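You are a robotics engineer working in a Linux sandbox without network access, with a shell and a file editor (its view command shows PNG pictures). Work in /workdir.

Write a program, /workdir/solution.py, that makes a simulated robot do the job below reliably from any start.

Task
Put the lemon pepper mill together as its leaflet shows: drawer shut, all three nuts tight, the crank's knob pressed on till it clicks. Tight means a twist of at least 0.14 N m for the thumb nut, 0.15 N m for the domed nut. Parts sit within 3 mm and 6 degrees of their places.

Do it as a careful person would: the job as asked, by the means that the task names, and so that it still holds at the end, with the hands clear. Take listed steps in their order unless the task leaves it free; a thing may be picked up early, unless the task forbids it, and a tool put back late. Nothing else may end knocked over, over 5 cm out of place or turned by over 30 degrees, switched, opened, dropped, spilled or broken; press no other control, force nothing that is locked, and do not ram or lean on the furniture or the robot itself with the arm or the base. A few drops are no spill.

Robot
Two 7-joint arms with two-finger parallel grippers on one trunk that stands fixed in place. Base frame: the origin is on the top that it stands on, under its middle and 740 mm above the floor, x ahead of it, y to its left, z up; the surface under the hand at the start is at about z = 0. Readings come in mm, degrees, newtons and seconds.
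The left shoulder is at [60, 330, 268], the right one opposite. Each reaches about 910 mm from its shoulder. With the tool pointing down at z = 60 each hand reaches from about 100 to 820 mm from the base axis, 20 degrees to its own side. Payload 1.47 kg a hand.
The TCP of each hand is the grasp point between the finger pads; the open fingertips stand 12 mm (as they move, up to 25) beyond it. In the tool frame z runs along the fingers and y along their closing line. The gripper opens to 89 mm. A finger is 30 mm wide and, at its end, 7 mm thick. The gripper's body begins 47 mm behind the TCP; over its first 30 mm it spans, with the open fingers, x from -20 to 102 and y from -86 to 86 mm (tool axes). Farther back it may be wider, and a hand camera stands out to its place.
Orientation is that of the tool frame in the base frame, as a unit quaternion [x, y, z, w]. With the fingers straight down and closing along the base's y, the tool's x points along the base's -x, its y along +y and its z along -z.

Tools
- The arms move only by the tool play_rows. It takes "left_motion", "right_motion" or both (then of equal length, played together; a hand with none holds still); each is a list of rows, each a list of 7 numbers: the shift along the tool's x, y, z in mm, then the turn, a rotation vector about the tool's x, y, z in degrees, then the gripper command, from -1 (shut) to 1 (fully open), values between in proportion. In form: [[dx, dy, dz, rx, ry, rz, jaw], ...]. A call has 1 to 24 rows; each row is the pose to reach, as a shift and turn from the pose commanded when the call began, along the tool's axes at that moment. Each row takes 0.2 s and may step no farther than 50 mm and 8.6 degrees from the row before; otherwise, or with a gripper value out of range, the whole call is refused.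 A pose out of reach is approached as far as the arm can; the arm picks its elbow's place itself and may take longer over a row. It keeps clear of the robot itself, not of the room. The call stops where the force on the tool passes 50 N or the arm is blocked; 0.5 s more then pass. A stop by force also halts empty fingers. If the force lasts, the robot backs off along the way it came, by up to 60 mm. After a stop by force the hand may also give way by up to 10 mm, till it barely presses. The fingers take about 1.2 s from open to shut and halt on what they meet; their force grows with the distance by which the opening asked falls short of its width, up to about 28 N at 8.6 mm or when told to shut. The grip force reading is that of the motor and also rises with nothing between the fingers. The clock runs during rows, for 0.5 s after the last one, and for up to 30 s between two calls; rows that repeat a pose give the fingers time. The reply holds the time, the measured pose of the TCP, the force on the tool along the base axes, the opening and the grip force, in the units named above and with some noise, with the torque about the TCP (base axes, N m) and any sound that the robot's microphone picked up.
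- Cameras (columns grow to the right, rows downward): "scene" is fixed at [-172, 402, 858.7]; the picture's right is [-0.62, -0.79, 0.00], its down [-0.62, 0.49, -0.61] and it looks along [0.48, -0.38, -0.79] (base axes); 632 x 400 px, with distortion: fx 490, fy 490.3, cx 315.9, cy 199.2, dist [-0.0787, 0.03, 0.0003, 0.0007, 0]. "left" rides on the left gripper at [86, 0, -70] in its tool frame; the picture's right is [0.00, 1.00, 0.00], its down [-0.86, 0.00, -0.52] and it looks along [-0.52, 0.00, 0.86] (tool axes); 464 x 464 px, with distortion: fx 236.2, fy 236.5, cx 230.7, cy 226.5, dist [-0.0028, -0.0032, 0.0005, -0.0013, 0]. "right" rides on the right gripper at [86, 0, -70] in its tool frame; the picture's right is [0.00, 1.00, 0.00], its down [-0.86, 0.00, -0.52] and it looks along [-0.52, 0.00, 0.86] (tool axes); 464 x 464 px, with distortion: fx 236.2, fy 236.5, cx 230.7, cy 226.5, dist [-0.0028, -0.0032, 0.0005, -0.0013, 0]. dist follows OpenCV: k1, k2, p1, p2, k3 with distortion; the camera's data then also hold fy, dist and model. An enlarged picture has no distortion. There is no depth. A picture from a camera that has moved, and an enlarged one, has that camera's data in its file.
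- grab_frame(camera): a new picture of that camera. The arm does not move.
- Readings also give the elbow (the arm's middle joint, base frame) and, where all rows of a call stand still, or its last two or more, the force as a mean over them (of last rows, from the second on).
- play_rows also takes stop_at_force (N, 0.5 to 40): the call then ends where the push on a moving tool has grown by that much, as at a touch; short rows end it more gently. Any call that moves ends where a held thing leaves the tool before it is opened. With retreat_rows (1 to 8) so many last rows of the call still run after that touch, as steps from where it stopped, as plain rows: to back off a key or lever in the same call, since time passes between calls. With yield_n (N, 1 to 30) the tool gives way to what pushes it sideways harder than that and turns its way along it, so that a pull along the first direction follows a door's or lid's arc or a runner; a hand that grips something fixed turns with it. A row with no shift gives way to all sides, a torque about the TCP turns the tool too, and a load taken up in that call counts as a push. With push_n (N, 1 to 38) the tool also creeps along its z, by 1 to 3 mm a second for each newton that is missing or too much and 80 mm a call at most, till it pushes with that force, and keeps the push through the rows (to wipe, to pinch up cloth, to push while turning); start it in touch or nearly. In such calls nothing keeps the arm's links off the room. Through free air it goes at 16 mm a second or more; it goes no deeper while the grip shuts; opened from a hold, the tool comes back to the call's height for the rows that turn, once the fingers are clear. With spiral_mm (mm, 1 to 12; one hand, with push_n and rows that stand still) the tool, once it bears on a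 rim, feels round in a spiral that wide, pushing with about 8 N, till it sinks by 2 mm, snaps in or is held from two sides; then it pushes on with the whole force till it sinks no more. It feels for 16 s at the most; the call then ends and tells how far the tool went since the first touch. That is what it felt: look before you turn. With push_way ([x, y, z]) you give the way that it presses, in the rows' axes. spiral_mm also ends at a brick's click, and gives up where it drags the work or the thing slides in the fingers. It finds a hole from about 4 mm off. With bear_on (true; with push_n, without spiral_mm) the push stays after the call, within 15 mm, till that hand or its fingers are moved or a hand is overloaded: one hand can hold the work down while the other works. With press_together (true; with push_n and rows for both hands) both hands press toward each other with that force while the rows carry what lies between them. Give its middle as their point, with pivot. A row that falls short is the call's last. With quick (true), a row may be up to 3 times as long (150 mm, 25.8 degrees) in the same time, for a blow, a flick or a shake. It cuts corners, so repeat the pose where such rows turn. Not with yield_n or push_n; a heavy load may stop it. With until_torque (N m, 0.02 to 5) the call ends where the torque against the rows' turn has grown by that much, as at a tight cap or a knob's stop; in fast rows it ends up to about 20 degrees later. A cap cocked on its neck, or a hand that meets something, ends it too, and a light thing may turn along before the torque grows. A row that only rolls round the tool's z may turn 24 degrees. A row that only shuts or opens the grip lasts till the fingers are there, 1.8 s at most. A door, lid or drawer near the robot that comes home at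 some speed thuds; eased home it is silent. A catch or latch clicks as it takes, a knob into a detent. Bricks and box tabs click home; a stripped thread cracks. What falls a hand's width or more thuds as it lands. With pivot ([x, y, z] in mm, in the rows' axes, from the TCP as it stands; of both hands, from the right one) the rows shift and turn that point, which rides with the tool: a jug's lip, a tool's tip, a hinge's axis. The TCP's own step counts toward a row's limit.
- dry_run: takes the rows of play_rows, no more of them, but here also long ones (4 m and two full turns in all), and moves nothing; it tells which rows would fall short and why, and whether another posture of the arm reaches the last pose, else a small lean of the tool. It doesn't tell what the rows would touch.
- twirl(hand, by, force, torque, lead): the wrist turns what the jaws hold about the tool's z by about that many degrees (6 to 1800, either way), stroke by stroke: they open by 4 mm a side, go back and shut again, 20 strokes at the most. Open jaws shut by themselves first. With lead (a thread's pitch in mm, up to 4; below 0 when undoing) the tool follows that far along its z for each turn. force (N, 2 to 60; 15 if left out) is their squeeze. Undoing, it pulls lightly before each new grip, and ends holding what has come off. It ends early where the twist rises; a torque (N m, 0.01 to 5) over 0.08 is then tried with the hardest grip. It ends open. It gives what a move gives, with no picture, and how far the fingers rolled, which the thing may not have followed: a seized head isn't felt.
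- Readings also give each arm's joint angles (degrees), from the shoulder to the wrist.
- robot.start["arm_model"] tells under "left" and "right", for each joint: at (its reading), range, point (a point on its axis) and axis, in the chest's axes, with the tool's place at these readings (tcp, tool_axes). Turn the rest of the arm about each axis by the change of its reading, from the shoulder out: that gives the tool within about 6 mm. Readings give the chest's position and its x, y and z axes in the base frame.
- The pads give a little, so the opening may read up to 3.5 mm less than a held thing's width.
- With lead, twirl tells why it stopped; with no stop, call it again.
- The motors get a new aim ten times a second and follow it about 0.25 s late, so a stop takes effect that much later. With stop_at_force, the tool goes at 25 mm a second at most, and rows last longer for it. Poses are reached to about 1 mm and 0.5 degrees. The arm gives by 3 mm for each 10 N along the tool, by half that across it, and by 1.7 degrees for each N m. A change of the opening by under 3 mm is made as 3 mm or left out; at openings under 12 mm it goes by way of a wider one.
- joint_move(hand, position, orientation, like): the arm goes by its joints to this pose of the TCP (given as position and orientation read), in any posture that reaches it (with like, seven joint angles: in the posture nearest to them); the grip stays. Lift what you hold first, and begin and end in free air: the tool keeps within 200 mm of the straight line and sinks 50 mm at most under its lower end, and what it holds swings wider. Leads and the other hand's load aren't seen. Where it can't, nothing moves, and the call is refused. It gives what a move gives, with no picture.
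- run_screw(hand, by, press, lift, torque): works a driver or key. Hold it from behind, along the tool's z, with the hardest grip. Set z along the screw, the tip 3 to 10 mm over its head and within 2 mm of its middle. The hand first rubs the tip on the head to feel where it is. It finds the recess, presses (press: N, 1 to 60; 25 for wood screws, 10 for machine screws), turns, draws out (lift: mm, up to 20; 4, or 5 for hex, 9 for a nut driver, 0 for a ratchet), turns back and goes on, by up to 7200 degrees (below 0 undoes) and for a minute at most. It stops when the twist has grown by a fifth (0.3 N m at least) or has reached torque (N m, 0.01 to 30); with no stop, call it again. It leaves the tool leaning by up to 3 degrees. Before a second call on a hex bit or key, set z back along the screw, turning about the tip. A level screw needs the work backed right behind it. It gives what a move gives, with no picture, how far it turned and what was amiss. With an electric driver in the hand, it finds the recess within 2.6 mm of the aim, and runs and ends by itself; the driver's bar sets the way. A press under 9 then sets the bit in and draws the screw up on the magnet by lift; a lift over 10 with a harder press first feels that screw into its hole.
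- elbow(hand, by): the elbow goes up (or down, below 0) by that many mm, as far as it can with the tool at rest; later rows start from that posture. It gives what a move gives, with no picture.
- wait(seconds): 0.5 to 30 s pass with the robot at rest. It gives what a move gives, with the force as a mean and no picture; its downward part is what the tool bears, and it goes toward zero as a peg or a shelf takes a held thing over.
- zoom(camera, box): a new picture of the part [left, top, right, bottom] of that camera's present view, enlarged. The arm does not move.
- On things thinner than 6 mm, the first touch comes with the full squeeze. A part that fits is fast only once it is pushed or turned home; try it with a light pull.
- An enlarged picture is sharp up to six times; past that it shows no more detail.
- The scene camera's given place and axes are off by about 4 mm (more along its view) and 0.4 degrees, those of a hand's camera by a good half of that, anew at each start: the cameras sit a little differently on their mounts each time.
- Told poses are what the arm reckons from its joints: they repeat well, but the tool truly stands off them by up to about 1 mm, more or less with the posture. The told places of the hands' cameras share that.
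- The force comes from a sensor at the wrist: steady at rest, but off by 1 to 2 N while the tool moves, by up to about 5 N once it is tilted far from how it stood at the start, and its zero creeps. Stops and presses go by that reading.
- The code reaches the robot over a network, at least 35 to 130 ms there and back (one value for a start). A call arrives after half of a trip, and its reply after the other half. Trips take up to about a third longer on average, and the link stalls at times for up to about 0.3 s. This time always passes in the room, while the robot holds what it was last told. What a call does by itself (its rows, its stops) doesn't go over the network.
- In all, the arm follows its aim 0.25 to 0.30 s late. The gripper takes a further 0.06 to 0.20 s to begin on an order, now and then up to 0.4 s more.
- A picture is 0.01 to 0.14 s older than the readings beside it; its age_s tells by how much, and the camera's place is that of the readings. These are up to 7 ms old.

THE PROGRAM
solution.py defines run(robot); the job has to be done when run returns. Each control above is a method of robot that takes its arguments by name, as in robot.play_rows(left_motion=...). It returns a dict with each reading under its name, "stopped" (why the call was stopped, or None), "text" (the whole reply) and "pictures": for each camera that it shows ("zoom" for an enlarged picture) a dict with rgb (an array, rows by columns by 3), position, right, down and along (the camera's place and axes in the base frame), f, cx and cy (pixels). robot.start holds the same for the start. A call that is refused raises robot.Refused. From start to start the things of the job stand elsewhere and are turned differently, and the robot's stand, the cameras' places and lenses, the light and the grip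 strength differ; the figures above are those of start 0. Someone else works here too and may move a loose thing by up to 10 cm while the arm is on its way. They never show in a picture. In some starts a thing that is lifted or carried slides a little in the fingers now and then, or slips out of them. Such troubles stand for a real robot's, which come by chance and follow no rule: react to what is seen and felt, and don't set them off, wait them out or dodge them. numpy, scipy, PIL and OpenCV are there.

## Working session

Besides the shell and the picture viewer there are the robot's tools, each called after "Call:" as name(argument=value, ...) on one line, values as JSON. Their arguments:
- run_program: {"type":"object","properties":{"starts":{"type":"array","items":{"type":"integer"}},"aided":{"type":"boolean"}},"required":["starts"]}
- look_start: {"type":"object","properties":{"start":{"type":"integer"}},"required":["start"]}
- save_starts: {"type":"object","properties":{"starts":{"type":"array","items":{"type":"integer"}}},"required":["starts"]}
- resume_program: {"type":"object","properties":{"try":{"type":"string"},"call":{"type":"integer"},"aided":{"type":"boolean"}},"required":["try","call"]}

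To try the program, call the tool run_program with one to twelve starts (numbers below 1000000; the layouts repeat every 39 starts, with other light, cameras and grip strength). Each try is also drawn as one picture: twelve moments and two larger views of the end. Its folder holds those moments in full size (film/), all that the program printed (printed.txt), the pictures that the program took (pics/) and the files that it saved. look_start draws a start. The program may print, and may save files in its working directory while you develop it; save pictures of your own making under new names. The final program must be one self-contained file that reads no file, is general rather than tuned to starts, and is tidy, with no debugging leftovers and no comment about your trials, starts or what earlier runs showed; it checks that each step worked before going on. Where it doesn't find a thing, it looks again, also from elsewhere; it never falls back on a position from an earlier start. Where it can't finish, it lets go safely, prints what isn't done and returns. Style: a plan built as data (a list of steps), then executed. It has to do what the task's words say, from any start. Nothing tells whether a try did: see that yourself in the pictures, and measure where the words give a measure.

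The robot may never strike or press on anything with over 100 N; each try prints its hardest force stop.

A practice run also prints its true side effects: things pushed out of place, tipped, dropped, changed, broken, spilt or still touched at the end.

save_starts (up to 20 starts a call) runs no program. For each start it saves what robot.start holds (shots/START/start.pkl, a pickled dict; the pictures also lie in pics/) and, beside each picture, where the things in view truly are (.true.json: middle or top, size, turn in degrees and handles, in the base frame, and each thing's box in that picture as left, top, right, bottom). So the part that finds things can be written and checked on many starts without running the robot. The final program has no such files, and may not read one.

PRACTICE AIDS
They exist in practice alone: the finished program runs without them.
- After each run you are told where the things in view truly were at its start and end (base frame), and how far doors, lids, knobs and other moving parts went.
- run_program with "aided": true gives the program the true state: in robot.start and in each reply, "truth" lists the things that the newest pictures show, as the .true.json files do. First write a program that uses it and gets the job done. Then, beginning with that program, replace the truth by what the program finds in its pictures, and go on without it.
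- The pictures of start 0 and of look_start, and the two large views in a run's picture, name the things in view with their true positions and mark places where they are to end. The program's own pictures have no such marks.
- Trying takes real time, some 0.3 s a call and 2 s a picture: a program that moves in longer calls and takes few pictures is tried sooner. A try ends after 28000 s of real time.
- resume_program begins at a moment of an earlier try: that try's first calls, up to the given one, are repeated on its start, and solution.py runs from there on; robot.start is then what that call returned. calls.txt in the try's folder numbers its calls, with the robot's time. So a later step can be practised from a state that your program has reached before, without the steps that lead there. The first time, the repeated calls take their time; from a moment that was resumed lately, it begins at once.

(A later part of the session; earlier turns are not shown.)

```bash
cd /workdir; ls; wc -l src/*; cat src/10_head.py src/20_parts.py
```

```text
dev
old
pics
runs
shots
solution.py
src
start0
  108 src/10_head.py
  242 src/20_parts.py
  152 src/30_vision.py
  132 src/40_find.py
  236 src/50_hand.py
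  554 src/60_bench.py
  459 src/70_steps.py
   71 src/80_plan.py
   23 src/95_dev.py
   41 src/96_truth.py
 2018 total
"""Puts the lemon pepper mill together in the order of its leaflet.

The job is the list PLAN at the end of this file. Every part is found with the hand cameras,
measured from close by, set in its place by feel and checked before the next one is taken.
Lengths are in mm, angles in degrees, forces in N and torques in N m.
"""
from contextlib import suppress
from dataclasses import dataclass, replace
from functools import cache, partial
from itertools import product

import cv2
import numpy as np
from scipy.spatial.transform import Rotation


class Trouble(Exception):
    """Something did not work; the step may be tried again."""


class Surprise(Trouble):
    """Things are not where they were thought to be; the table has to be looked over again."""


class OutOfSight(Trouble):
    """The camera cannot be brought to where it would see a thing."""


# ---------------------------------------------------------------- geometry

UP = np.array([0.0, 0.0, 1.0])


def wrap(angle, period=360.0):
    return (angle + period / 2) % period - period / 2


def length(vector):
    return float(np.linalg.norm(vector))


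def bearing(vector):
    return float(np.degrees(np.arctan2(vector[1], vector[0])))


def heading(angle):
    return np.array([np.cos(np.radians(angle)), np.sin(np.radians(angle)), 0.0])


def turned(vector):
    """The matrix of a rotation vector."""
    return cv2.Rodrigues(np.radians(np.asarray(vector, float)))[0]


def turn_of(matrix):
    """The rotation vector of a matrix."""
    return Rotation.from_matrix(matrix).as_rotvec(degrees=True)


@dataclass(frozen=True, eq=False)
class Pose:
    at: np.ndarray
    axes: np.ndarray

    def __matmul__(self, other):
        return Pose(self.carry(other.at), self.axes @ other.axes)

    def carry(self, points):
        return np.asarray(points, float) @ self.axes.T + self.at

    def inverse(self):
        return Pose(-self.at @ self.axes, self.axes.T)

    def shifted(self, by):
        return Pose(self.at + by, self.axes)

    def raised(self, by):
        return self.shifted(by * UP)

    def at_height(self, z):
        return self.raised(z - self.at[2])

    def toward(self, other, share):
        turn = turn_of(self.axes.T @ other.axes)
        return Pose(self.at + share * (other.at - self.at), self.axes @ turned(share * turn))

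    @property
    def yaw(self):
        return wrap(bearing(self.axes[:, 1]) - 90)

    @property
    def dip(self):
        """How far the x axis points below the level."""
        return float(np.degrees(np.arcsin(np.clip(-self.axes[2, 0], -1, 1))))


def flat(x=0.0, y=0.0, z=0.0, yaw=0.0):
    """An upright pose."""
    return Pose(np.array([x, y, z], float), turned([0, 0, yaw]))


def pitched(angle):
    return Pose(np.zeros(3), turned([0, angle, 0]))


def pointing_down(x, y, z, yaw, lean=0.0):
    """A tool pose. At yaw 0 the camera is on the -x side; a positive lean lowers the camera."""
    return flat(x, y, z, yaw) @ pitched(180 - lean)


# ---------------------------------------------------------------- the parts
# An edge is an array of pairs of points: a sample, and a neighbour that gives its direction.

def circle(x, y, z, radius, count=36, span=(0, 360)):
    angle = np.radians(span[0] + (span[1] - span[0]) * (np.arange(count) + 0.5) / count)
    angle = np.stack([angle, angle + 0.005], 1)
    return np.stack([x + radius * np.cos(angle), y + radius * np.sin(angle), z + 0 * angle], 2)


def line(start, end, count=16):
    share = (np.arange(count) + 1) / (count + 1)
    share = np.stack([share, share + 0.002], 1)[..., None]
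    return np.array(start, float) * (1 - share) + np.array(end, float) * share


def rectangle(x0, x1, y0, y1, z, count=16):
    corners = [(x0, y0, z), (x1, y0, z), (x1, y1, z), (x0, y1, z)]
    return joined(*[line(corners[k - 1], corners[k], count) for k in range(4)])


def joined(*edges):
    return np.concatenate(edges)


def mirrored(edges, axis):
    """The edges together with their mirror image."""
    return joined(edges, edges * np.where(np.arange(3) == axis, -1, 1))


def unhidden(edges, eye, solid):
    """Those edges from which the way to the eye leads through no point for which solid(x, y, z) holds."""
    way = eye - edges[:, :1]
    sight = edges[:, :1] + np.arange(0, 100, 0.7)[:, None] * way / np.linalg.norm(way, axis=2, keepdims=True)
    return edges[~solid(*np.moveaxis(sight, -1, 0)).any(1)]


def turned_outline(profile, eye, count=50):
    """The edges that bound a turned part, given as (radius, z) from below, as it is seen from the eye."""
    radius, z = np.array(profile, float).T
    rise, inward = np.diff(z), -np.diff(radius)
    facing = (rise * radius[:-1] + inward * (z[:-1] - eye[2])) / (rise * length(eye[:2]) + 1e-9)
    graze = np.array([np.pi * (eye[2] < z[0]), *np.arccos(np.clip(facing, -1, 1)), np.pi * (eye[2] > z[-1])])
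    path = np.stack([radius.repeat(2), graze.repeat(2)[1:-1], z.repeat(2)])
    run = np.append(0, np.hypot(np.diff(path[1]) * path[0, 1:], 0.7 * np.diff(path[2])).cumsum())
    spots = (np.arange(count)[:, None] + [0.5, 0.52]) * run[-1] / count
    out, angle, up = (np.interp(spots, run, column) for column in path)
    edges = mirrored(np.stack([out * np.cos(angle), out * np.sin(angle), up], 2), 1)
    edges = flat(yaw=bearing(eye)).carry(edges)
    sight = edges[:, :1] + np.linspace(-0.25, 0.25, 40)[:, None] * (eye - edges[:, :1])
    solid = np.interp(sight[..., 2], z, radius, 0, 0)
    return edges[(np.hypot(sight[..., 0], sight[..., 1]) > solid - 0.2).all(1)]


def block_outline(low, high, eye):
    """The edges that bound a block between two corners as it is seen from the eye."""
    corners, facing, edges = np.array([low, high], float), np.array([eye < low, eye > high]), []
    for axes, sides in product([(0, 1), (1, 2), (2, 0)], product((0, 1), repeat=2)):
        if facing[sides, axes].sum() == 1:
            ends = corners.copy()
            ends[:, axes] = corners[sides, axes]
            edges.append(line(*ends, int(length(ends[1] - ends[0]) / 4)))
    return joined(*edges)


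def drawer_outline(eye):
    """The edges of the drawer's tray, front and knob that are seen from the eye."""
    tray = joined(block_outline((-28.1, 0, 1), (28.1, 82.4, 34.9), eye), rectangle(-23.2, 23.2, 0, 78.3, 34.9))
    edges = [tray[tray[:, 0, 1] > 1], block_outline((-28.6, -5.9, 1), (28.6, -0.5, 39.3), eye)]
    if eye[1] < -50:
        edges.append(Pose(np.array([0, -25.2, 20]), turned([90, 0, 0])).carry(circle(0, 0, 0, 6, 16)))
    return unhidden(joined(*edges), eye,
                    lambda x, y, z: (abs(x) < 27.5) & (y > -5) & (y < 81.5) & (z < np.where(y < -1, 38, 33.5)))


def shaft_outline(eye):
    """The edges of the shaft's square and of its threaded end that are seen from the eye."""
    corners = mirrored(mirrored(line((4, 4, 70), (4, 4, 80), 6), 0), 1)
    edges = joined(rectangle(-4, 4, -4, 4, 70, 10), rectangle(-4, 4, -4, 4, 80, 10), corners, circle(0, 0, 92.6, 2, 20))
    edges = unhidden(edges, eye, lambda x, y, z: np.where(z < 81, np.maximum(abs(x), abs(y)) < 3.7,
                                                          (np.hypot(x, y) < 3.2) & (z < 92)))
    return joined(edges, flat(yaw=bearing(eye)).carry(mirrored(line((0, 3, 86), (0, 3, 91), 4), 1)))


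def discs_over(x0, x1, y0, y1, top, radius=14):
    """Discs (x, y, radius, top) that cover a rectangle."""
    inset = 0.8 * radius
    xs, ys = (np.linspace(a + inset, b - inset, int((b - a) / (1.2 * radius))) for a, b in ((x0, x1), (y0, y1)))
    return [(x, y, radius, top) for x in xs for y in ys]


@dataclass(frozen=True)
class Hold:
    """A way to take a part: where, with which tool yaws, how wide it is there, how low the fingertips go."""
    at: tuple
    yaws: tuple
    width: float
    tips: float
    spare: float = 16.0            # how much wider the fingers are opened
    leans: tuple = (0, 15, 30, -15, -30)


@dataclass(frozen=True, eq=False)
class Kind:
    """The looks and the shape of a part, in a frame that stands on its underside."""
    name: str
    tone: tuple                    # brightness, redness and blueness against the table
    edges: np.ndarray
    discs: list                    # upright cylinders (x, y, radius, top) that cover it
    hold: Hold                     # the hold in which it is fitted
    other_holds: tuple = ()        # more holds for moving it about
    symmetry: float = 0.0          # the turn after which it is the same again; 0 for round parts
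    aspect: object = None          # gives the edges for an eye, where they depend on that
    profile: tuple = ()            # (radius, z) from below, for a part that may topple over
    sag: float = 0.0               # how far its top then points below the level
    underside: np.ndarray = None   # the edges there, for a part that may land on its head
    rest: Pose = flat()            # for a toppled part: the frame that it has when upright, in its present frame
    righted: "Kind" = None         # for a toppled part: what it is after a quarter turn

    def edges_from(self, eye):
        return self.aspect(eye) if self.aspect else self.edges

    @property
    def upright(self):
        return self.righted.upright if self.righted else self

    @property
    def height(self):
        return max(disc[3] for disc in self.discs)

    def discs_at(self, pose):
        discs = np.array(self.discs, float)
        tops = pose.carry(discs[:, [0, 1, 3]])
        return np.column_stack([tops[:, :2], discs[:, 2], tops[:, 2]])

    @cache
    def contour(self, gap=0.0, z=0.0):
        """Points all round the part, a gap away from it."""
        discs = np.array(self.discs, float)
        points = joined(*[circle(x, y, z, abs(radius + gap), 16) for x, y, radius, _ in discs])[:, 0]
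        return points[(np.linalg.norm(points[:, None, :2] - discs[:, :2], axis=2) - discs[:, 2]).min(1) > gap - 1]


ANY_YAW = tuple(range(0, 360, 15))
BOX_TOP = 74

BOX = Kind(
    "mill box", (0.0, 0.55, -0.15),
    joined(rectangle(-76, 76, -48, 52, 74, 24), circle(0, 0, 74, 22.5, 40)),
    discs_over(-78, 78, -54, 54, 74) + [(-62, 0, 4, 88), (62, 0, 4, 88)],
    Hold((0, 36), (0, 180), 35, 60, 9, (0,)), symmetry=360)
DRAWER = Kind(
    "drawer", (0.45, 0.41, -0.21),
    joined(mirrored(line((23.3, 2, 34.4), (23.3, 77, 34.4)), 0), mirrored(line((28.3, 2, 34.4), (28.3, 77, 34.4)), 0),
           line((-22, 79, 34.4), (22, 79, 34.4)), line((-22, -0.3, 38.5), (22, -0.3, 38.5)),
           line((-22, -6, 38.5), (22, -6, 38.5)), mirrored(line((8, -17, 20), (8, -25, 20), 8), 0)),
    discs_over(-29, 29, -6, 84, 39) + [(0, -17, 11, 28)],
    Hold((0, 19), (90, 270), 56.5, 8),
    (Hold((0, 42), (90, 270), 56.5, 8), Hold((0, 64), (90, 270), 56.5, 8), Hold((0, 81.5), (0, 180), 5, 18),
     Hold((25.8, 42), (90, 270), 5, 18), Hold((-25.8, 42), (90, 270), 5, 18)), 360, drawer_outline)
RING = Kind(
    "ring burr", (0.7, 0.22, 0.06), joined(circle(0, 0, 28, 17.95), circle(0, 0, 27, 22)), [(0, 0, 22, 28)],
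    Hold((0, 0), ANY_YAW, 44, 18.5), (Hold((0, 0), ANY_YAW, 44, 6),),
    profile=((21, 0), (22, 1), (22, 27), (21, 28)), underside=joined(circle(0, 0, 0, 15.5), circle(0, 0, 1, 22)))
SHAFT = Kind(
    "burr shaft", (0.2, 0.17, 0.06),
    joined(circle(0, 0, 92.6, 2, 24), rectangle(-4, 4, -4, 4, 80, 8), circle(0, 0, 70, 5.5, 16)),
    [(0, 0, 15, 22), (0, 0, 8, 93)],
    Hold((0, 0), (0, 90, 180, 270), 8, 71.5), (Hold((0, 0), ANY_YAW, 12, 40, 20),), 90, shaft_outline,
    profile=((14, 0), (15, 1), (15, 4), (6, 24), (6, 70), (4.7, 70.1), (4.7, 81), (2.7, 81.1), (2.7, 92)), sag=8.2)
HOPPER = Kind(
    "hopper", (-0.1, 0.68, -0.31),
    joined(circle(0, 0, 36, 29.55), circle(0, 0, 36, 26.35), circle(0, 0, 36, 11.1, 16), circle(0, 0, 36, 6.4, 16),
           mirrored(joined(mirrored(line((42, 11, 4), (72, 11, 4), 10), 1), line((73, -10, 4), (73, 10, 4), 6),
                           circle(62, 0, 4, 3.8, 10)), 0)),
    [(0, 0, 30, 36)] + [(x, 0, 14, 4) for x in (-64, -50, -36, 36, 50, 64)],
    Hold((0, 0), (0, 180, 30, 150, 210, 330), 59, 21), (Hold((0, 0), ANY_YAW, 59, 16),), 180)
THUMB_NUT = Kind(
    "thumb nut", (0.0, 0.44, -0.76), joined(circle(0, 0, 16, 10.03), circle(0, 0, 16, 3.3, 20)), [(0, 0, 11, 16)],
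    Hold((0, 0), ANY_YAW, 22, 6), (Hold((0, 0), ANY_YAW, 22, 2),),
    profile=((7.6, 0), (7.6, 3.9), (10, 4), (10.8, 4.8), (10.8, 15), (10, 16)),
    underside=joined(circle(0, 0, 0, 7.6), circle(0, 0, 0, 3.3, 20)))
COLLAR = Kind(
    "setting collar", (-0.43, 0.21, 0.11), joined(circle(0, 0, 14, 14.05), circle(0, 0, 14, 6.5, 28)), [(0, 0, 15, 14)],
    Hold((0, 0), ANY_YAW, 30, 3), profile=((13.8, 0), (14.8, 1), (14.8, 13), (13.8, 14)))
CRANK = Kind(
    "crank", (-0.25, 0.22, 0.12),
    joined(circle(0, 0, 12, 12, 30, (40, 320)), rectangle(-4.4, 4.4, -4.4, 4.4, 12, 6),
           mirrored(line((14, 6.9, 8.2), (62, 6.9, 8.2)), 1), circle(72, 0, 9, 10, 24, (-130, 130))),
    [(0, 0, 12, 12), (18, 0, 9, 9), (30, 0, 9, 9), (42, 0, 9, 9), (54, 0, 9, 9), (72, 0, 10, 23)],
    Hold((30, 0), (0, 180), 14, 2), (Hold((42, 0), (0, 180), 14, 3),), 360)
DOMED_NUT = Kind(
    "domed nut", (0.5, 0.22, 0.1), joined(circle(0, 0, 17, 9), circle(0, 0, 20, 3, 20)), [(0, 0, 12, 20)],
    Hold((0, 0), ANY_YAW, 24, 3),
    aspect=partial(turned_outline, ((8.5, 0), (11.45, 3.4), (11.55, 15), (9.5, 17.3), (5, 19.3))),
    profile=((8.3, 0), (8.3, 3.9), (11.45, 4), (11.55, 15), (9.5, 17.3), (5, 19.3)))
KNOB_PROFILE = ((11, 0), (11, 4), (10, 8), (14, 15), (15, 20), (15, 27), (12, 32.1), (5, 34.2))
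KNOB = Kind(
    "crank knob", (0.35, 0.44, -0.26), joined(circle(0, 0, 27, 14), circle(0, 0, 34, 5, 20)), [(0, 0, 15, 34)],
    Hold((0, 0), ANY_YAW, 30, 10), aspect=partial(turned_outline, KNOB_PROFILE), profile=KNOB_PROFILE, sag=-11)

RIGHTING_LEANS = (35, -55)         # taken with one of these and put down with the other, a part makes a quarter turn


def on_its_side(kind):
    """The kind for a part that lies with its top toward +x, in a frame under its middle."""
    (radius, z), height = np.array(kind.profile).T, kind.height
    waist, rest = np.interp(height / 2, z, radius), pitched(90 + kind.sag) @ flat(z=-height / 2)
    rest = rest.raised(-rest.carry(np.column_stack([radius, 0 * z, z]))[:, 2].min())
    along = np.linspace(3, height - 3, 3 + int(height / 10))
    sections = list(zip(rest.carry(along[:, None] * UP), np.interp(along, z, radius)))
    discs = [(x, y, 5, axis + r) for (x, _, axis), r in sections for y in np.linspace(4 - r, r - 4, 1 + int(r / 3))]
    back = joined(*[line((x, -r, axis + 0.8 * r), (x, r, axis + 0.8 * r), 5) for (x, _, axis), r in sections])
    width, tips = round(2 * waist), max(3, waist - 8)

    def aspect(eye):
        eye = rest.inverse().carry(eye)
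        edges = [turned_outline(kind.profile, eye)]
        if eye[2] > height + 30 and not kind.aspect:
            edges.append(kind.edges[kind.edges[:, 0, 2] == height])
        if eye[2] < -30 and kind.underside is not None:
            edges.append(kind.underside[kind.underside[:, 0, 2] == 0])
        return rest.carry(joined(*edges))

    return Kind(kind.name, kind.tone, back, discs, Hold((0, 0), (0, 180), width, tips),
                (Hold((5, 0), (180,), width, tips, leans=RIGHTING_LEANS[:1]),
                 Hold((1, 0), (0,), width, tips, leans=RIGHTING_LEANS[1:])), 360, aspect, rest=rest, righted=kind)


def on_its_head(kind, lying):
    """The kind for a part that stands upside down."""
    rest = flat(z=kind.height) @ pitched(180)
    return replace(kind, edges=rest.carry(kind.underside), rest=rest, righted=lying,
                   other_holds=(replace(kind.hold, tips=6, leans=RIGHTING_LEANS[:1]),))


@cache
def postures(kind):
    """The kinds for the ways in which a part may come to rest after a fall."""
    kinds = [kind, on_its_side(kind)] if kind.profile else [kind]
    return kinds if kind.underside is None else kinds + [on_its_head(*kinds)]
```

```bash
cd /workdir; cat src/30_vision.py src/40_find.py
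```

```text
# ---------------------------------------------------------------- measuring in pictures

class View:
    """An undistorted picture and the pose of the camera that took it."""

    def __init__(self, picture, told, mount_error):
        self.rgb = picture["rgb"]
        self.focal = picture["f"]
        self.middle = np.array([picture["cx"], picture["cy"]])
        self.told = told
        self.correct(mount_error)
        red, green, blue = cv2.split(np.log(self.rgb.astype(np.float32) + 12))
        self.tones = cv2.merge([cv2.GaussianBlur((red + green + blue) / 3, (0, 0), 0.9),
                                cv2.GaussianBlur(red - green, (0, 0), 1.2),
                                cv2.GaussianBlur(blue - green, (0, 0), 1.2)])

    def correct(self, mount_error):
        self.camera = self.told @ Pose(mount_error[:3], turned(mount_error[3:]))

    def project(self, points):
        seen = (points - self.camera.at) @ self.camera.axes
        return self.middle + self.focal * seen[..., :2] / np.maximum(seen[..., 2:], 1.0)

    def shows(self, pixels, border=3):
        return ((pixels > border) & (pixels < np.array(self.rgb.shape[1::-1]) - 1 - border)).all(-1)

    def sample(self, pixels):
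        """Brightness, redness and blueness (all logarithmic) at an array of rows of pixels."""
        return cv2.remap(self.tones, pixels.astype(np.float32), None, cv2.INTER_LINEAR,
                         borderMode=cv2.BORDER_REPLICATE)

    def scale(self, point):
        """Pixels for each mm at a point."""
        return self.focal / max(1.0, (point - self.camera.at) @ self.camera.axes[:, 2])

    def nearest_edges(self, edges, reach):
        """For each sample of the edges: the best edge within reach (pixels), its normal, whether there is one."""
        pixels = self.project(edges)
        spot, along = pixels[:, 0], pixels[:, 1] - pixels[:, 0]
        along /= np.linalg.norm(along, axis=1, keepdims=True) + 1e-9
        normal = along[:, ::-1] * [1, -1]
        steps = np.arange(-np.ceil(reach) - 1.5, np.ceil(reach) + 1.6, 0.5)
        track = spot[:, None] + steps[None, :, None] * normal[:, None]
        tones = sum(self.sample(track + k * along[:, None]) for k in (-2, 0, 2)) / 3
        slope = np.linalg.norm((tones[:, 4:] - tones[:, :-4]) * TONE_WEIGHTS, axis=2)
        before, here, after, steps = slope[:, :-2], slope[:, 1:-1], slope[:, 2:], steps[3:-3]
        worth = ((here >= before) & (here > after) & (here > 0.05)) * np.sqrt(here) * np.exp(-0.5 * (steps / reach) ** 2)
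        best = np.arange(len(spot)), worth.argmax(1)
        found = (worth[best] > 0) & self.shows(spot)
        bend = np.minimum(before[best] - 2 * here[best] + after[best], -1e-6)
        offset = np.where(found, steps[best[1]] + 0.25 * (before[best] - after[best]) / bend, 0)
        return spot + offset[:, None] * normal, normal, found

    def contrast_across(self, edges):
        """How much the picture differs between the two sides of the edges."""
        spot, normal, found = self.nearest_edges(edges, 2.0)
        sides = self.sample(spot[:, None] + [[-4], [4]] * normal[:, None])
        return float(np.mean(found * np.minimum(0.8, np.linalg.norm((sides[:, 0] - sides[:, 1]) * TONE_WEIGHTS, axis=1))))


TONE_WEIGHTS = np.array([1.0, 2.0, 1.2], np.float32)


def fit(views, model, spread, reach):
    """Find the values for which model(values), a list of edges for each view, lies on the pictures' edges.

    The values start at zero and are expected within their spread; reach is the search range in mm.
    Returns them with the share of the samples that ended on an edge.
    """
    stiffness = 1 / np.array(spread, float) ** 2
    values = np.zeros(len(spread))
    scales = [view.scale(edges[:, 0].mean(0)) for view, edges in zip(views, model(values))]
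    for span in np.geomspace(reach, 0.4, 6):
        shown = model(values)
        reaches = [max(2.0, span * scale) for scale in scales]
        hits = [view.nearest_edges(edges, r) for view, edges, r in zip(views, shown, reaches)]
        goal, normal, found = (np.concatenate(column) for column in zip(*hits))
        slack = np.concatenate([np.full(len(edges), r / 3) for edges, r in zip(shown, reaches)])

        def misses(trial):
            pixels = [view.project(edges[:, 0]) for view, edges in zip(views, model(trial))]
            return ((np.concatenate(pixels) - goal) * normal).sum(1)

        miss = misses(values)
        slopes = np.stack([(misses(values + 0.01 * unit) - miss) / 0.01 for unit in np.eye(len(values))], 1)
        change = np.zeros(len(values))
        for soft in (3, 3, 2, 2, 1, 1, 1, 1):
            weighted = slopes.T * found / (1 + ((miss + slopes @ change) / (soft * slack)) ** 2) ** 2
            change = -np.linalg.solve(weighted @ slopes + np.diag(stiffness), weighted @ miss + stiffness * values)
        values = values + change
    inside = np.concatenate([view.shows(view.project(edges[:, 0])) for view, edges in zip(views, model(values))])
    on_edge = found & (np.abs(misses(values)) < 2 * slack)
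    return values, on_edge.sum() / max(inside.sum(), 0.5 * len(inside))


def fit_pose(views, edges, guess, spread, reach):
    """The pose of a part near a guess, and how well it fits. Edges are given for each view.

    The spread tells how far off the guess may be along and about the part's own axes.
    """
    free = np.flatnonzero(spread)

    def pose(values):
        change = np.zeros(6)
        change[free] = values
        return guess @ Pose(change[:3], turned(change[3:]))

    values, quality = fit(views, lambda trial: list(map(pose(trial).carry, edges)), np.array(spread)[free], reach)
    return pose(values), quality


def best_of(fits):
    return max(fits, key=lambda fitted: fitted[-1])


def fit_upright(view, kind, edges, guess, reach):
    """The pose of a part whose height is known, and how well it fits."""
    return fit_pose([view], [edges], guess, (5, 5, 0, 0, 0, 10 if kind.symmetry else 0), reach)


def search_upright(view, kind, edges_at, guess, reach):
    """The best of the fits from guesses all round one, for a single fit may catch on the wrong edges.

    The function edges_at gives the edges to be seen of the part in a pose.
    """
    def tried(edges, start, reach):
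        pose, quality = fit_upright(view, kind, edges, start, reach)
        return pose, quality, quality ** 4 * view.contrast_across(pose.carry(edges))

    def round_about(pose, jump):
        edges = edges_at(pose)
        return [tried(edges, pose, jump)] + [tried(edges, pose @ flat(*jump * heading(way)), jump / 2)
                                             for way in range(0, 360, 60)]

    twists = {0: [0], 90: [0, -18, 18, -36, 36]}.get(kind.symmetry, [0, -5, 5])
    best = best_of(fitted for twist in twists for fitted in round_about(guess @ flat(yaw=twist), 0.7 * reach))
    pose, quality, _ = best_of([best, *round_about(best[0], 2.0), *round_about(guess, 1.5)])
    twist = wrap(pose.yaw - guess.yaw)
    return pose @ flat(yaw=wrap(twist, kind.symmetry or 360) - twist), quality


def fit_mount(views, edges, guess):
    """The error of the camera's mount, from pictures of one upright part taken from several sides."""
    def model(values):
        for view in views:
            view.correct(values[3:])
        return [(guess @ flat(values[0], values[1], 0, values[2])).carry(edges)] * len(views)

    values, quality = fit(views, model, [5, 5, 5, 2, 2, 2, 0.25, 0.25, 0.25], 9.0)
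    return values[3:], guess @ flat(values[0], values[1], 0, values[2]), quality


# ---------------------------------------------------------------- finding things on the table

CELL = 3.0
GRID = np.stack(np.meshgrid(np.arange(-60, 780, CELL), np.arange(-600, 1000, CELL), indexing="ij"), -1)
BEFORE_ROBOT = (np.abs(GRID - [260, 0]) < [160, 320]).all(-1)


def disk(radius):
    return cv2.getStructuringElement(cv2.MORPH_ELLIPSE, (2 * radius + 1,) * 2)


def on_grid(view, image, z):
    """What an image of the view holds above each cell of the grid at a height; zero outside of it."""
    camera, (right, down) = view.camera, view.middle
    lens = np.array([[view.focal, 0, right], [0, view.focal, down], [0, 0, 1]])
    plane = np.array([[0, CELL, 0], [CELL, 0, 0], np.append(GRID[0, 0], z) - camera.at]).T
    return cv2.warpPerspective(image.astype(np.float32), lens @ camera.axes.T @ plane, GRID.shape[1::-1],
                               flags=cv2.INTER_LINEAR | cv2.WARP_INVERSE_MAP)


def pooled(views, images, z):
    """The mean of one image for each view above each cell, and how many views show the cell."""
    count = sum(on_grid(view, np.ones(view.rgb.shape[:2]), z) for view in views)
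    return sum(on_grid(view, image, z) for view, image in zip(views, images)) / np.maximum(count, 1), count


def tone_of_table(views):
    shown = [on_grid(view, np.ones(view.rgb.shape[:2]), 0) * BEFORE_ROBOT > 0.99 for view in views]
    return np.median(np.concatenate([on_grid(view, view.tones, 0)[cells] for view, cells in zip(views, shown)]), 0)


def tell_table(view, table_tone):
    """Mark the pixels of a view that show the bare table, and rate all tones against these."""
    brightness, redness, blueness = cv2.split(view.tones - table_tone)
    alike = (redness < 0.12) & (np.abs(blueness) < 0.14)
    rough = cv2.GaussianBlur(np.abs(brightness - cv2.GaussianBlur(brightness, (0, 0), 1.5)), (0, 0), 1.5)
    grain, exposure = (np.median(rough[alike]), np.median(brightness[alike])) if alike.mean() > 0.03 else (0, 0)
    covered = cv2.morphologyEx((~alike | (rough > max(0.008, 2.8 * grain))).astype(np.uint8), cv2.MORPH_CLOSE, disk(5))
    for contour in cv2.findContours(covered, cv2.RETR_LIST, cv2.CHAIN_APPROX_SIMPLE)[0]:
        if cv2.minEnclosingCircle(contour)[1] < 40:
            cv2.fillConvexPoly(covered, cv2.convexHull(contour), 1)
    view.bare = covered == 0
    view.plain = alike & (rough < 0.02)
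    view.contrast = view.tones - table_tone - np.float32([exposure, 0, 0])


def sightings(views, kind, allowed, floor=0):
    """The best places, with scores, where the views show a part's colour on its edges and the table round it.

    On a floor other than the table, only the colour counts.
    """
    likeness = [np.exp(-0.5 * (((view.contrast - kind.tone) / [0.35, 0.08, 0.12]) ** 2).sum(2)) for view in views]
    likeness = [cv2.dilate(image * ~view.plain, disk(2)) for view, image in zip(views, likeness)]
    edges, foot, around, rim = kind.edges[::2, 0].copy(), kind.contour(-6, 3), kind.contour(9, 0), 45
    edges[:, 2] = np.round(edges[:, 2] / 4) * 4
    layers = {z: pooled(views, likeness, floor + z)[0] for z in set(edges[:, 2])}
    layers[3] = pooled(views, [~view.bare for view in views], 3)[0]
    layers[0] = np.clip(2.5 * pooled(views, [view.plain for view in views], 0)[0], 0.9 if floor else 0, 1)
    layers = {z: np.pad(layer, rim) for z, layer in layers.items()}
    rows, columns = GRID.shape[:2]

    def mean_at(points, yaw):
        cells = np.round(flat(yaw=yaw).carry(points)[:, :2] / CELL).astype(int) + rim
        return sum(layers[z][i:i + rows, j:j + columns] for (i, j), z in zip(cells, points[:, 2])) / len(points)

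    best, best_yaw = np.zeros((rows, columns)), np.zeros((rows, columns))
    for yaw in range(0, int(kind.symmetry), 4) if kind.symmetry > 90 else [0]:
        score = mean_at(edges, yaw) * mean_at(foot, yaw) * mean_at(around, yaw) ** 3 * allowed
        best_yaw[score > best] = yaw
        best = np.maximum(best, score)
    found = []
    while len(found) < 4 and best.max() > max([0.15] + [0.7 * score for score, _ in found]):
        cell = np.unravel_index(best.argmax(), best.shape)
        found.append((best[cell], flat(*GRID[cell], floor, best_yaw[cell])))
        best[np.linalg.norm(GRID - GRID[cell], axis=2) < 30] = 0
    return found


def find(views, kind, allowed):
    """The pose of a part in the allowed cells of the grid, or None."""
    found = []
    for score, pose in sightings(views, kind, allowed):
        showing = [view for view in views if view.shows(view.project(pose.carry(kind.edges[:, 0]))).mean() > 0.8]
        showing = sorted(showing, key=lambda view: length(view.camera.at - pose.at))[:3]
        for guess in [pose, pose @ flat(yaw=180)] if kind is BOX else [pose]:
            fits = [fit_upright(view, kind, kind.edges_from(guess.inverse().carry(view.camera.at)), guess, 6.0)
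                    for view in showing] or [(guess, 0.0)]
            quality = np.mean([quality for _, quality in fits])
            found.append((score * (0.3 + quality), best_of(fits)[0]))
    log('find', kind.name, [(round(float(s), 2), p.at[:2].round().tolist(), round(p.yaw)) for s, p in found])  # DEV
    FOUND[:] = sorted(found, key=lambda f: -f[0])  # DEV
    return max(found, key=lambda sighting: sighting[0])[1] if found else None


def cells_near(discs, distance):
    """The cells of the grid within a distance of any of the discs."""
    cells = np.zeros(GRID.shape[:2], np.uint8)
    for x, y, radius, _ in discs:
        row, column = np.round(([x, y] - GRID[0, 0]) / CELL)
        cv2.circle(cells, (int(column), int(row)), int(round((radius + distance) / CELL)), 1, -1)
    return cells > 0


def opened(cells, width):
    """The cells without what is narrower than a width."""
    square = np.ones((int(width / CELL) | 1,) * 2, np.uint8)
    return cv2.morphologyEx(cells.astype(np.uint8), cv2.MORPH_OPEN, square, borderValue=0) > 0


def widened(cells, distance):
    return cv2.dilate(cells.astype(np.uint8), disk(int(distance / CELL))) > 0


def map_table(views, known):
    """The cells in which there is table, and discs for all that stands on it besides the known discs.

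    Very wide things are leaflets that lean back; wide ones are taken to be as high as a pot, the others as a glass.
    """
    share, count = pooled(views, [~view.bare for view in views], 8)
    bare = (count > 0.99) & (share < 0.85)
    strips = np.flatnonzero(bare.sum(0) * CELL > 150)
    inside = np.minimum(GRID[..., 1] - GRID[0, strips[0], 1], GRID[0, strips[-1], 1] - GRID[..., 1])
    unknown = (inside > 20) & ~bare & ~cells_near(known, 20)
    leaflets = opened(unknown & (GRID[..., 0] > 300), 150)
    things = opened(unknown & (count > 0.99), 15) & ~widened(leaflets, 12)
    things |= widened(things & ~widened(opened(things, 39), 12), 9)       # only a part of a clear glass shows
    tops = things * np.where(widened(opened(things, 75), 24), 110.0, 66.0)
    tops[leaflets] = np.minimum(270, 12 + 1.8 * CELL * leaflets.cumsum(0))[leaflets]
    spots, tops = GRID[::3, ::3], tops[::3, ::3]
    return (inside > 0) & (count > 0.99), np.column_stack([spots[tops > 0], np.full((tops > 0).sum(), 6.5), tops[tops > 0]])
```

```bash
cd /workdir; cat src/50_hand.py
```

```text
# ---------------------------------------------------------------- a hand

FULL_OPENING = 89.0
CAMERA_MOUNT = Pose(np.array([85.6, 0.0, -70.0]), turned([0, -31.13, 0]) @ turned([0, 0, 90]))
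WRIST_BEHIND, WRIST_ASIDE = 247.0, 76.0
MOST_ROLL = 158.0


def fingertip(opening):
    """How far the fingertips stand beyond the TCP; they swing on links of 55 mm."""
    return float(np.sqrt(55 ** 2 - (opening / 2 - 8.9) ** 2) - 29.8)


@cache
def gripper_points(opening):
    """Points on the outside of the gripper and its camera, in the tool's frame."""
    half, tip = opening / 2, fingertip(opening)
    knuckle = 52 + 0.39 * opening
    blocks = [((-16, 16), (half, half + 7), (tip - 40, tip)),
              ((-9, 9), (half + 14, half + 14), (tip - 40, tip - 9)),
              ((-15, 15), (half + 18, half + 18), (tip - 50, tip - 39)),
              ((-7, 7), (half + 20, half + 36), (tip - 50, tip - 50)),
              ((-7, 7), (half + 36, knuckle), (-35 - 0.15 * opening,) * 2),
              ((-24, 24), (0, 51), (-40, -40)),
              ((-38, 38), (0, 51), (-110, -110)),
              ((-58, -34), (0, 16), (-78, -78)),
              ((-58, -58), (0, 16), (-118, -118)),
              ((40, 70), (0, 7), (-80, -80)),
              ((72, 100), (0, 15), (-54, -54)),
              ((107, 107), (0, 15), (-80, -70))]
    points = np.concatenate([
        np.stack(np.meshgrid(*[np.linspace(a, b, 1 + int(np.ceil((b - a) / 9))) for a, b in block]), -1).reshape(-1, 3)
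        for block in blocks] + [circle(0, 0, z, 48, 8, (0, 180))[:, 0] for z in (-160, -220, -290)])
    return np.concatenate([points, points * [1, -1, 1]])


class Hand:
    """One arm with its gripper and camera."""

    def __init__(self, robot, side):
        self.robot, self.side = robot, side
        self.model = robot.start["arm_model"][side]
        self.chest = np.array(robot.start["chest position"], float)
        self.shoulder = self.chest + self.model["point"][0]
        self.outward = np.sign(self.shoulder[1])
        self.lens = robot.start["pictures"][side]
        self.mount_error = np.zeros(6)
        self.table_tone = None
        self.jaw = 1.0
        self.load, self.hold, self.held = None, None, None       # a part, its hold, its pose in the tool's frame
        self.note(robot.start)

    # readings

    def note(self, reply, aim=None):
        """Take the readings of a reply, and keep track of the commanded pose, which is not among them."""
        def reading(name):
            return reply[f"{self.side}_{name}"]

        self.pose = Pose(np.array(reading("position"), float), Rotation.from_quat(reading("orientation")).as_matrix())
        self.force, self.torque = np.array(reading("force"), float), np.array(reading("torque"), float)
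        self.opening, self.joints = reading("gripper_width"), np.array(reading("joint angles"), float)
        self.stopped, self.text = reply["stopped"], reply["text"]
        trace(self)  # DEV
        if aim is None or self.stopped:
            self.aim, self.readings = self.pose, 1
        else:
            self.aim = aim

    def rest(self, seconds=0.5):
        self.note(self.robot.wait(seconds=seconds), self.aim)

    def twist(self):
        """The torque that resists a clockwise turn, as a mean of some readings."""
        readings = [self.torque[2]]
        for _ in range(2):
            self.rest()
            readings.append(self.torque[2])
        return float(np.mean(readings))

    # reach

    def shape(self):
        """Points on the outside of the gripper and of what it holds, in the tool's frame."""
        points = gripper_points(round(self.opening))
        return np.concatenate([points, self.held.carry(self.load.kind.contour())]) if self.load else points

    def roll_at(self, pose):
        """The angle of the last joint in the plain posture: 0 with the camera away from the shoulder."""
        return wrap(bearing(pose.carry([0, 0, -WRIST_BEHIND]) - self.shoulder) - 180 - pose.yaw)

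    def stretch_at(self, pose):
        """The distance from the shoulder to the wrist."""
        way = pose.carry([0, 0, -WRIST_BEHIND]) - self.shoulder
        along = way @ pose.axes[:, 2]
        return float(np.hypot(along, length(way - along * pose.axes[:, 2]) - WRIST_ASIDE))

    def reaches(self, *poses):
        return all(148 < self.stretch_at(pose) < 636 and abs(self.roll_at(pose)) < MOST_ROLL for pose in poses)

    def strain_at(self, pose):
        """A cost for coming near to the limits of the arm."""
        stretch, out = self.stretch_at(pose), length((pose.at - self.shoulder)[:2])
        return (self.roll_at(pose) / 120) ** 2 + max(0, stretch - 600, 180 - stretch, (240 - out) / 3) / 10

    def around(self, swing, distance, z):
        """The tool pointing down at a bearing and distance from the shoulder, the camera on its far side."""
        return pointing_down(*(self.shoulder + distance * heading(swing))[:2], z, swing - 180)

    def forward(self, joints):
        """The tool's pose at these joint angles, and its motion for each degree of each joint."""
        link, points, axes = Pose(self.chest, np.eye(3)), [], []
        for angle, zero, point, axis in zip(joints, self.model["at"], self.model["point"], self.model["axis"]):
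            points.append(link.carry(point))
            axes.append(link.axes @ axis)
            turn = turned(np.multiply(axis, angle - zero))
            link = link @ Pose(point - turn @ point, turn)
        tool = link @ Pose(np.array(self.model["tcp"]), np.array(self.model["tool_axes"]).T)
        return tool, np.vstack([np.radians(np.cross(axes, tool.at - np.array(points))).T, np.array(axes).T])

    def plain_posture(self, pose):
        """Joint angles for a pose with the elbow up and the arm in one upright plane."""
        sense = np.sign(self.model["axis"][0][2])
        joints = np.array([sense * bearing(pose.at - self.shoulder), -20, 0, 120, 0, 80, sense * self.roll_at(pose)])
        for _ in range(30):
            tool, motion = self.forward(joints)
            motion[:, 2] = 0
            error = np.concatenate([pose.at - tool.at, turn_of(pose.axes @ tool.axes.T)])
            step = motion.T @ np.linalg.solve(motion @ motion.T + 0.01 * np.eye(6), error)
            joints = joints + step * min(1.0, 15 / (np.abs(step).max() + 1e-9))
        return joints

    # motion

    def rows(self, poses):
        """The rows for these poses; their turns run on smoothly past half a turn."""
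        back, last, rows = self.aim.inverse(), np.zeros(3), []
        for pose in poses:
            step = back @ pose
            turn = turn_of(step.axes)
            last = min([turn, turn * (1 - 360 / max(length(turn), 1e-9))], key=lambda way: length(way - last))
            rows.append([*map(float, step.at), *map(float, last), self.jaw])
        return {f"{self.side}_motion": rows}

    def can_follow(self, poses):
        verdict = self.robot.dry_run(**self.rows(poses))["text"]
        if "fall short" in verdict: log('DRY', self.side, len(poses), ps(poses[-1]), 'stretch %.0f roll %.0f' % (self.stretch_at(poses[-1]), self.roll_at(poses[-1])), verdict.replace('\n', ' | '))  # DEV
        return "fall short" not in verdict

    def play(self, poses, **options):
        """One call through these poses, a row each."""
        self.note(self.robot.play_rows(**self.rows(poses), **options), None if "push_n" in options else poses[-1])

    def follow(self, corners, stride=36.0, turn=8.0, **options):
        """Go through the poses on straight lines. Returns False if the motion was stopped."""
        poses, last = [], self.aim
        for corner in corners:
            angle = length(turn_of(last.axes.T @ corner.axes))
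            count = int(np.ceil(max(length(corner.at - last.at) / stride, angle / turn, 0.01)))
            poses += [last.toward(corner, (k + 1) / count) for k in range(count)]
            last = corner
        for first in range(0, len(poses), 24):
            self.play(poses[first:first + 24], **options)
            if self.stopped:
                return False
            if length(self.pose.at - self.aim.at) > 12 or length(turn_of(self.pose.axes.T @ self.aim.axes)) > 4:
                self.aim, self.readings = self.pose, 1
                raise Trouble(f"the {self.side} arm fell short of its pose")
        return True

    def move(self, *corners, **options):
        """Go through free air."""
        if not self.follow(corners, **options):
            raise Trouble(f"the {self.side} hand was stopped: {self.stopped}")
        self.readings = min(self.readings + 1, 4)
        far = length(self.pose.at - self.aim.at) > 2
        self.aim = self.aim.toward(self.pose, 1 if far else 1 / self.readings)

    def settle(self, pose, within=0.35):
        """Come to rest as near to a pose as the joints' friction allows."""
        for attempt in range(6):
            self.move(*([pose.raised(1.5)] if attempt else []), pose, stride=12)
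            if length((self.pose.at - pose.at)[:2]) < within:
                return

    def feel(self, pose, force=4.0, stride=4.0):
        """Go toward a pose till something is met. Returns whether something was."""
        return not self.follow([pose], stride=stride, stop_at_force=force)

    def swing(self, pose):
        """Go to a pose in free air by the joints, ending in the plain posture."""
        quaternion = Rotation.from_matrix(pose.axes).as_quat()
        self.note(self.robot.joint_move(hand=self.side, position=pose.at.tolist(), orientation=quaternion.tolist(),
                                        like=self.plain_posture(pose).tolist()), pose)

    def open_to(self, opening):
        self.jaw = float(np.clip(2 * opening / FULL_OPENING - 1, -1, 1))
        self.play([self.aim])

    # pictures

    def hides(self, points):
        """Which of the points, in the tool's frame, lie in the fingers or the body of the gripper."""
        x, y, z = np.moveaxis(points, -1, 0)
        out, tip = np.abs(y) - self.opening / 2, fingertip(self.opening)
        return (np.abs(x) < 17) & (out > 1.5) & (out < 17 + (tip - z) / 3) & (z < tip + 1) | (np.abs(x) < 25) & (z < -39)

    def overview(self):
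        """A picture of all that the camera sees before the fingers."""
        lens = self.lens
        half = 0.59 * lens["f"]
        return self.picture([lens["cx"] - half, 0, lens["cx"] + half, 2 * half])

    def picture(self, box):
        """An enlarged picture of a part of the camera's view, taken at rest."""
        self.rest()
        reply = self.robot.zoom(camera=self.side, box=[float(side) for side in box])
        shot = reply["pictures"]["zoom"]
        axes = Rotation.from_matrix(np.array([shot["right"], shot["down"], shot["along"]]).T).as_matrix()
        told = Pose(self.pose.at + axes @ CAMERA_MOUNT.axes.T @ CAMERA_MOUNT.at, axes)
        keep(self, reply, told)  # DEV
        return View(shot, told, self.mount_error)

    def look_at(self, points, margin=10.0):
        """An enlarged picture of these points with a margin (mm) round them."""
        lens = self.lens
        size = min(lens["rgb"].shape[:2])
        seen = (self.pose @ CAMERA_MOUNT).inverse().carry(np.reshape(points, (-1, 3)))
        depth = np.maximum(seen[:, 2:], 20)
        pixels = [lens["cx"], lens["cy"]] + lens["f"] * seen[:, :2] / depth
        low, high = np.clip(pixels.min(0), 0, size), np.clip(pixels.max(0), 0, size)
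        half = np.clip((high - low).max() / 2 + lens["f"] * margin / depth.mean(), size / 12, size / 2 - 8)
        middle = np.clip((low + high) / 2, half, size - half)
        return self.picture([*(middle - half), *(middle + half)])
```

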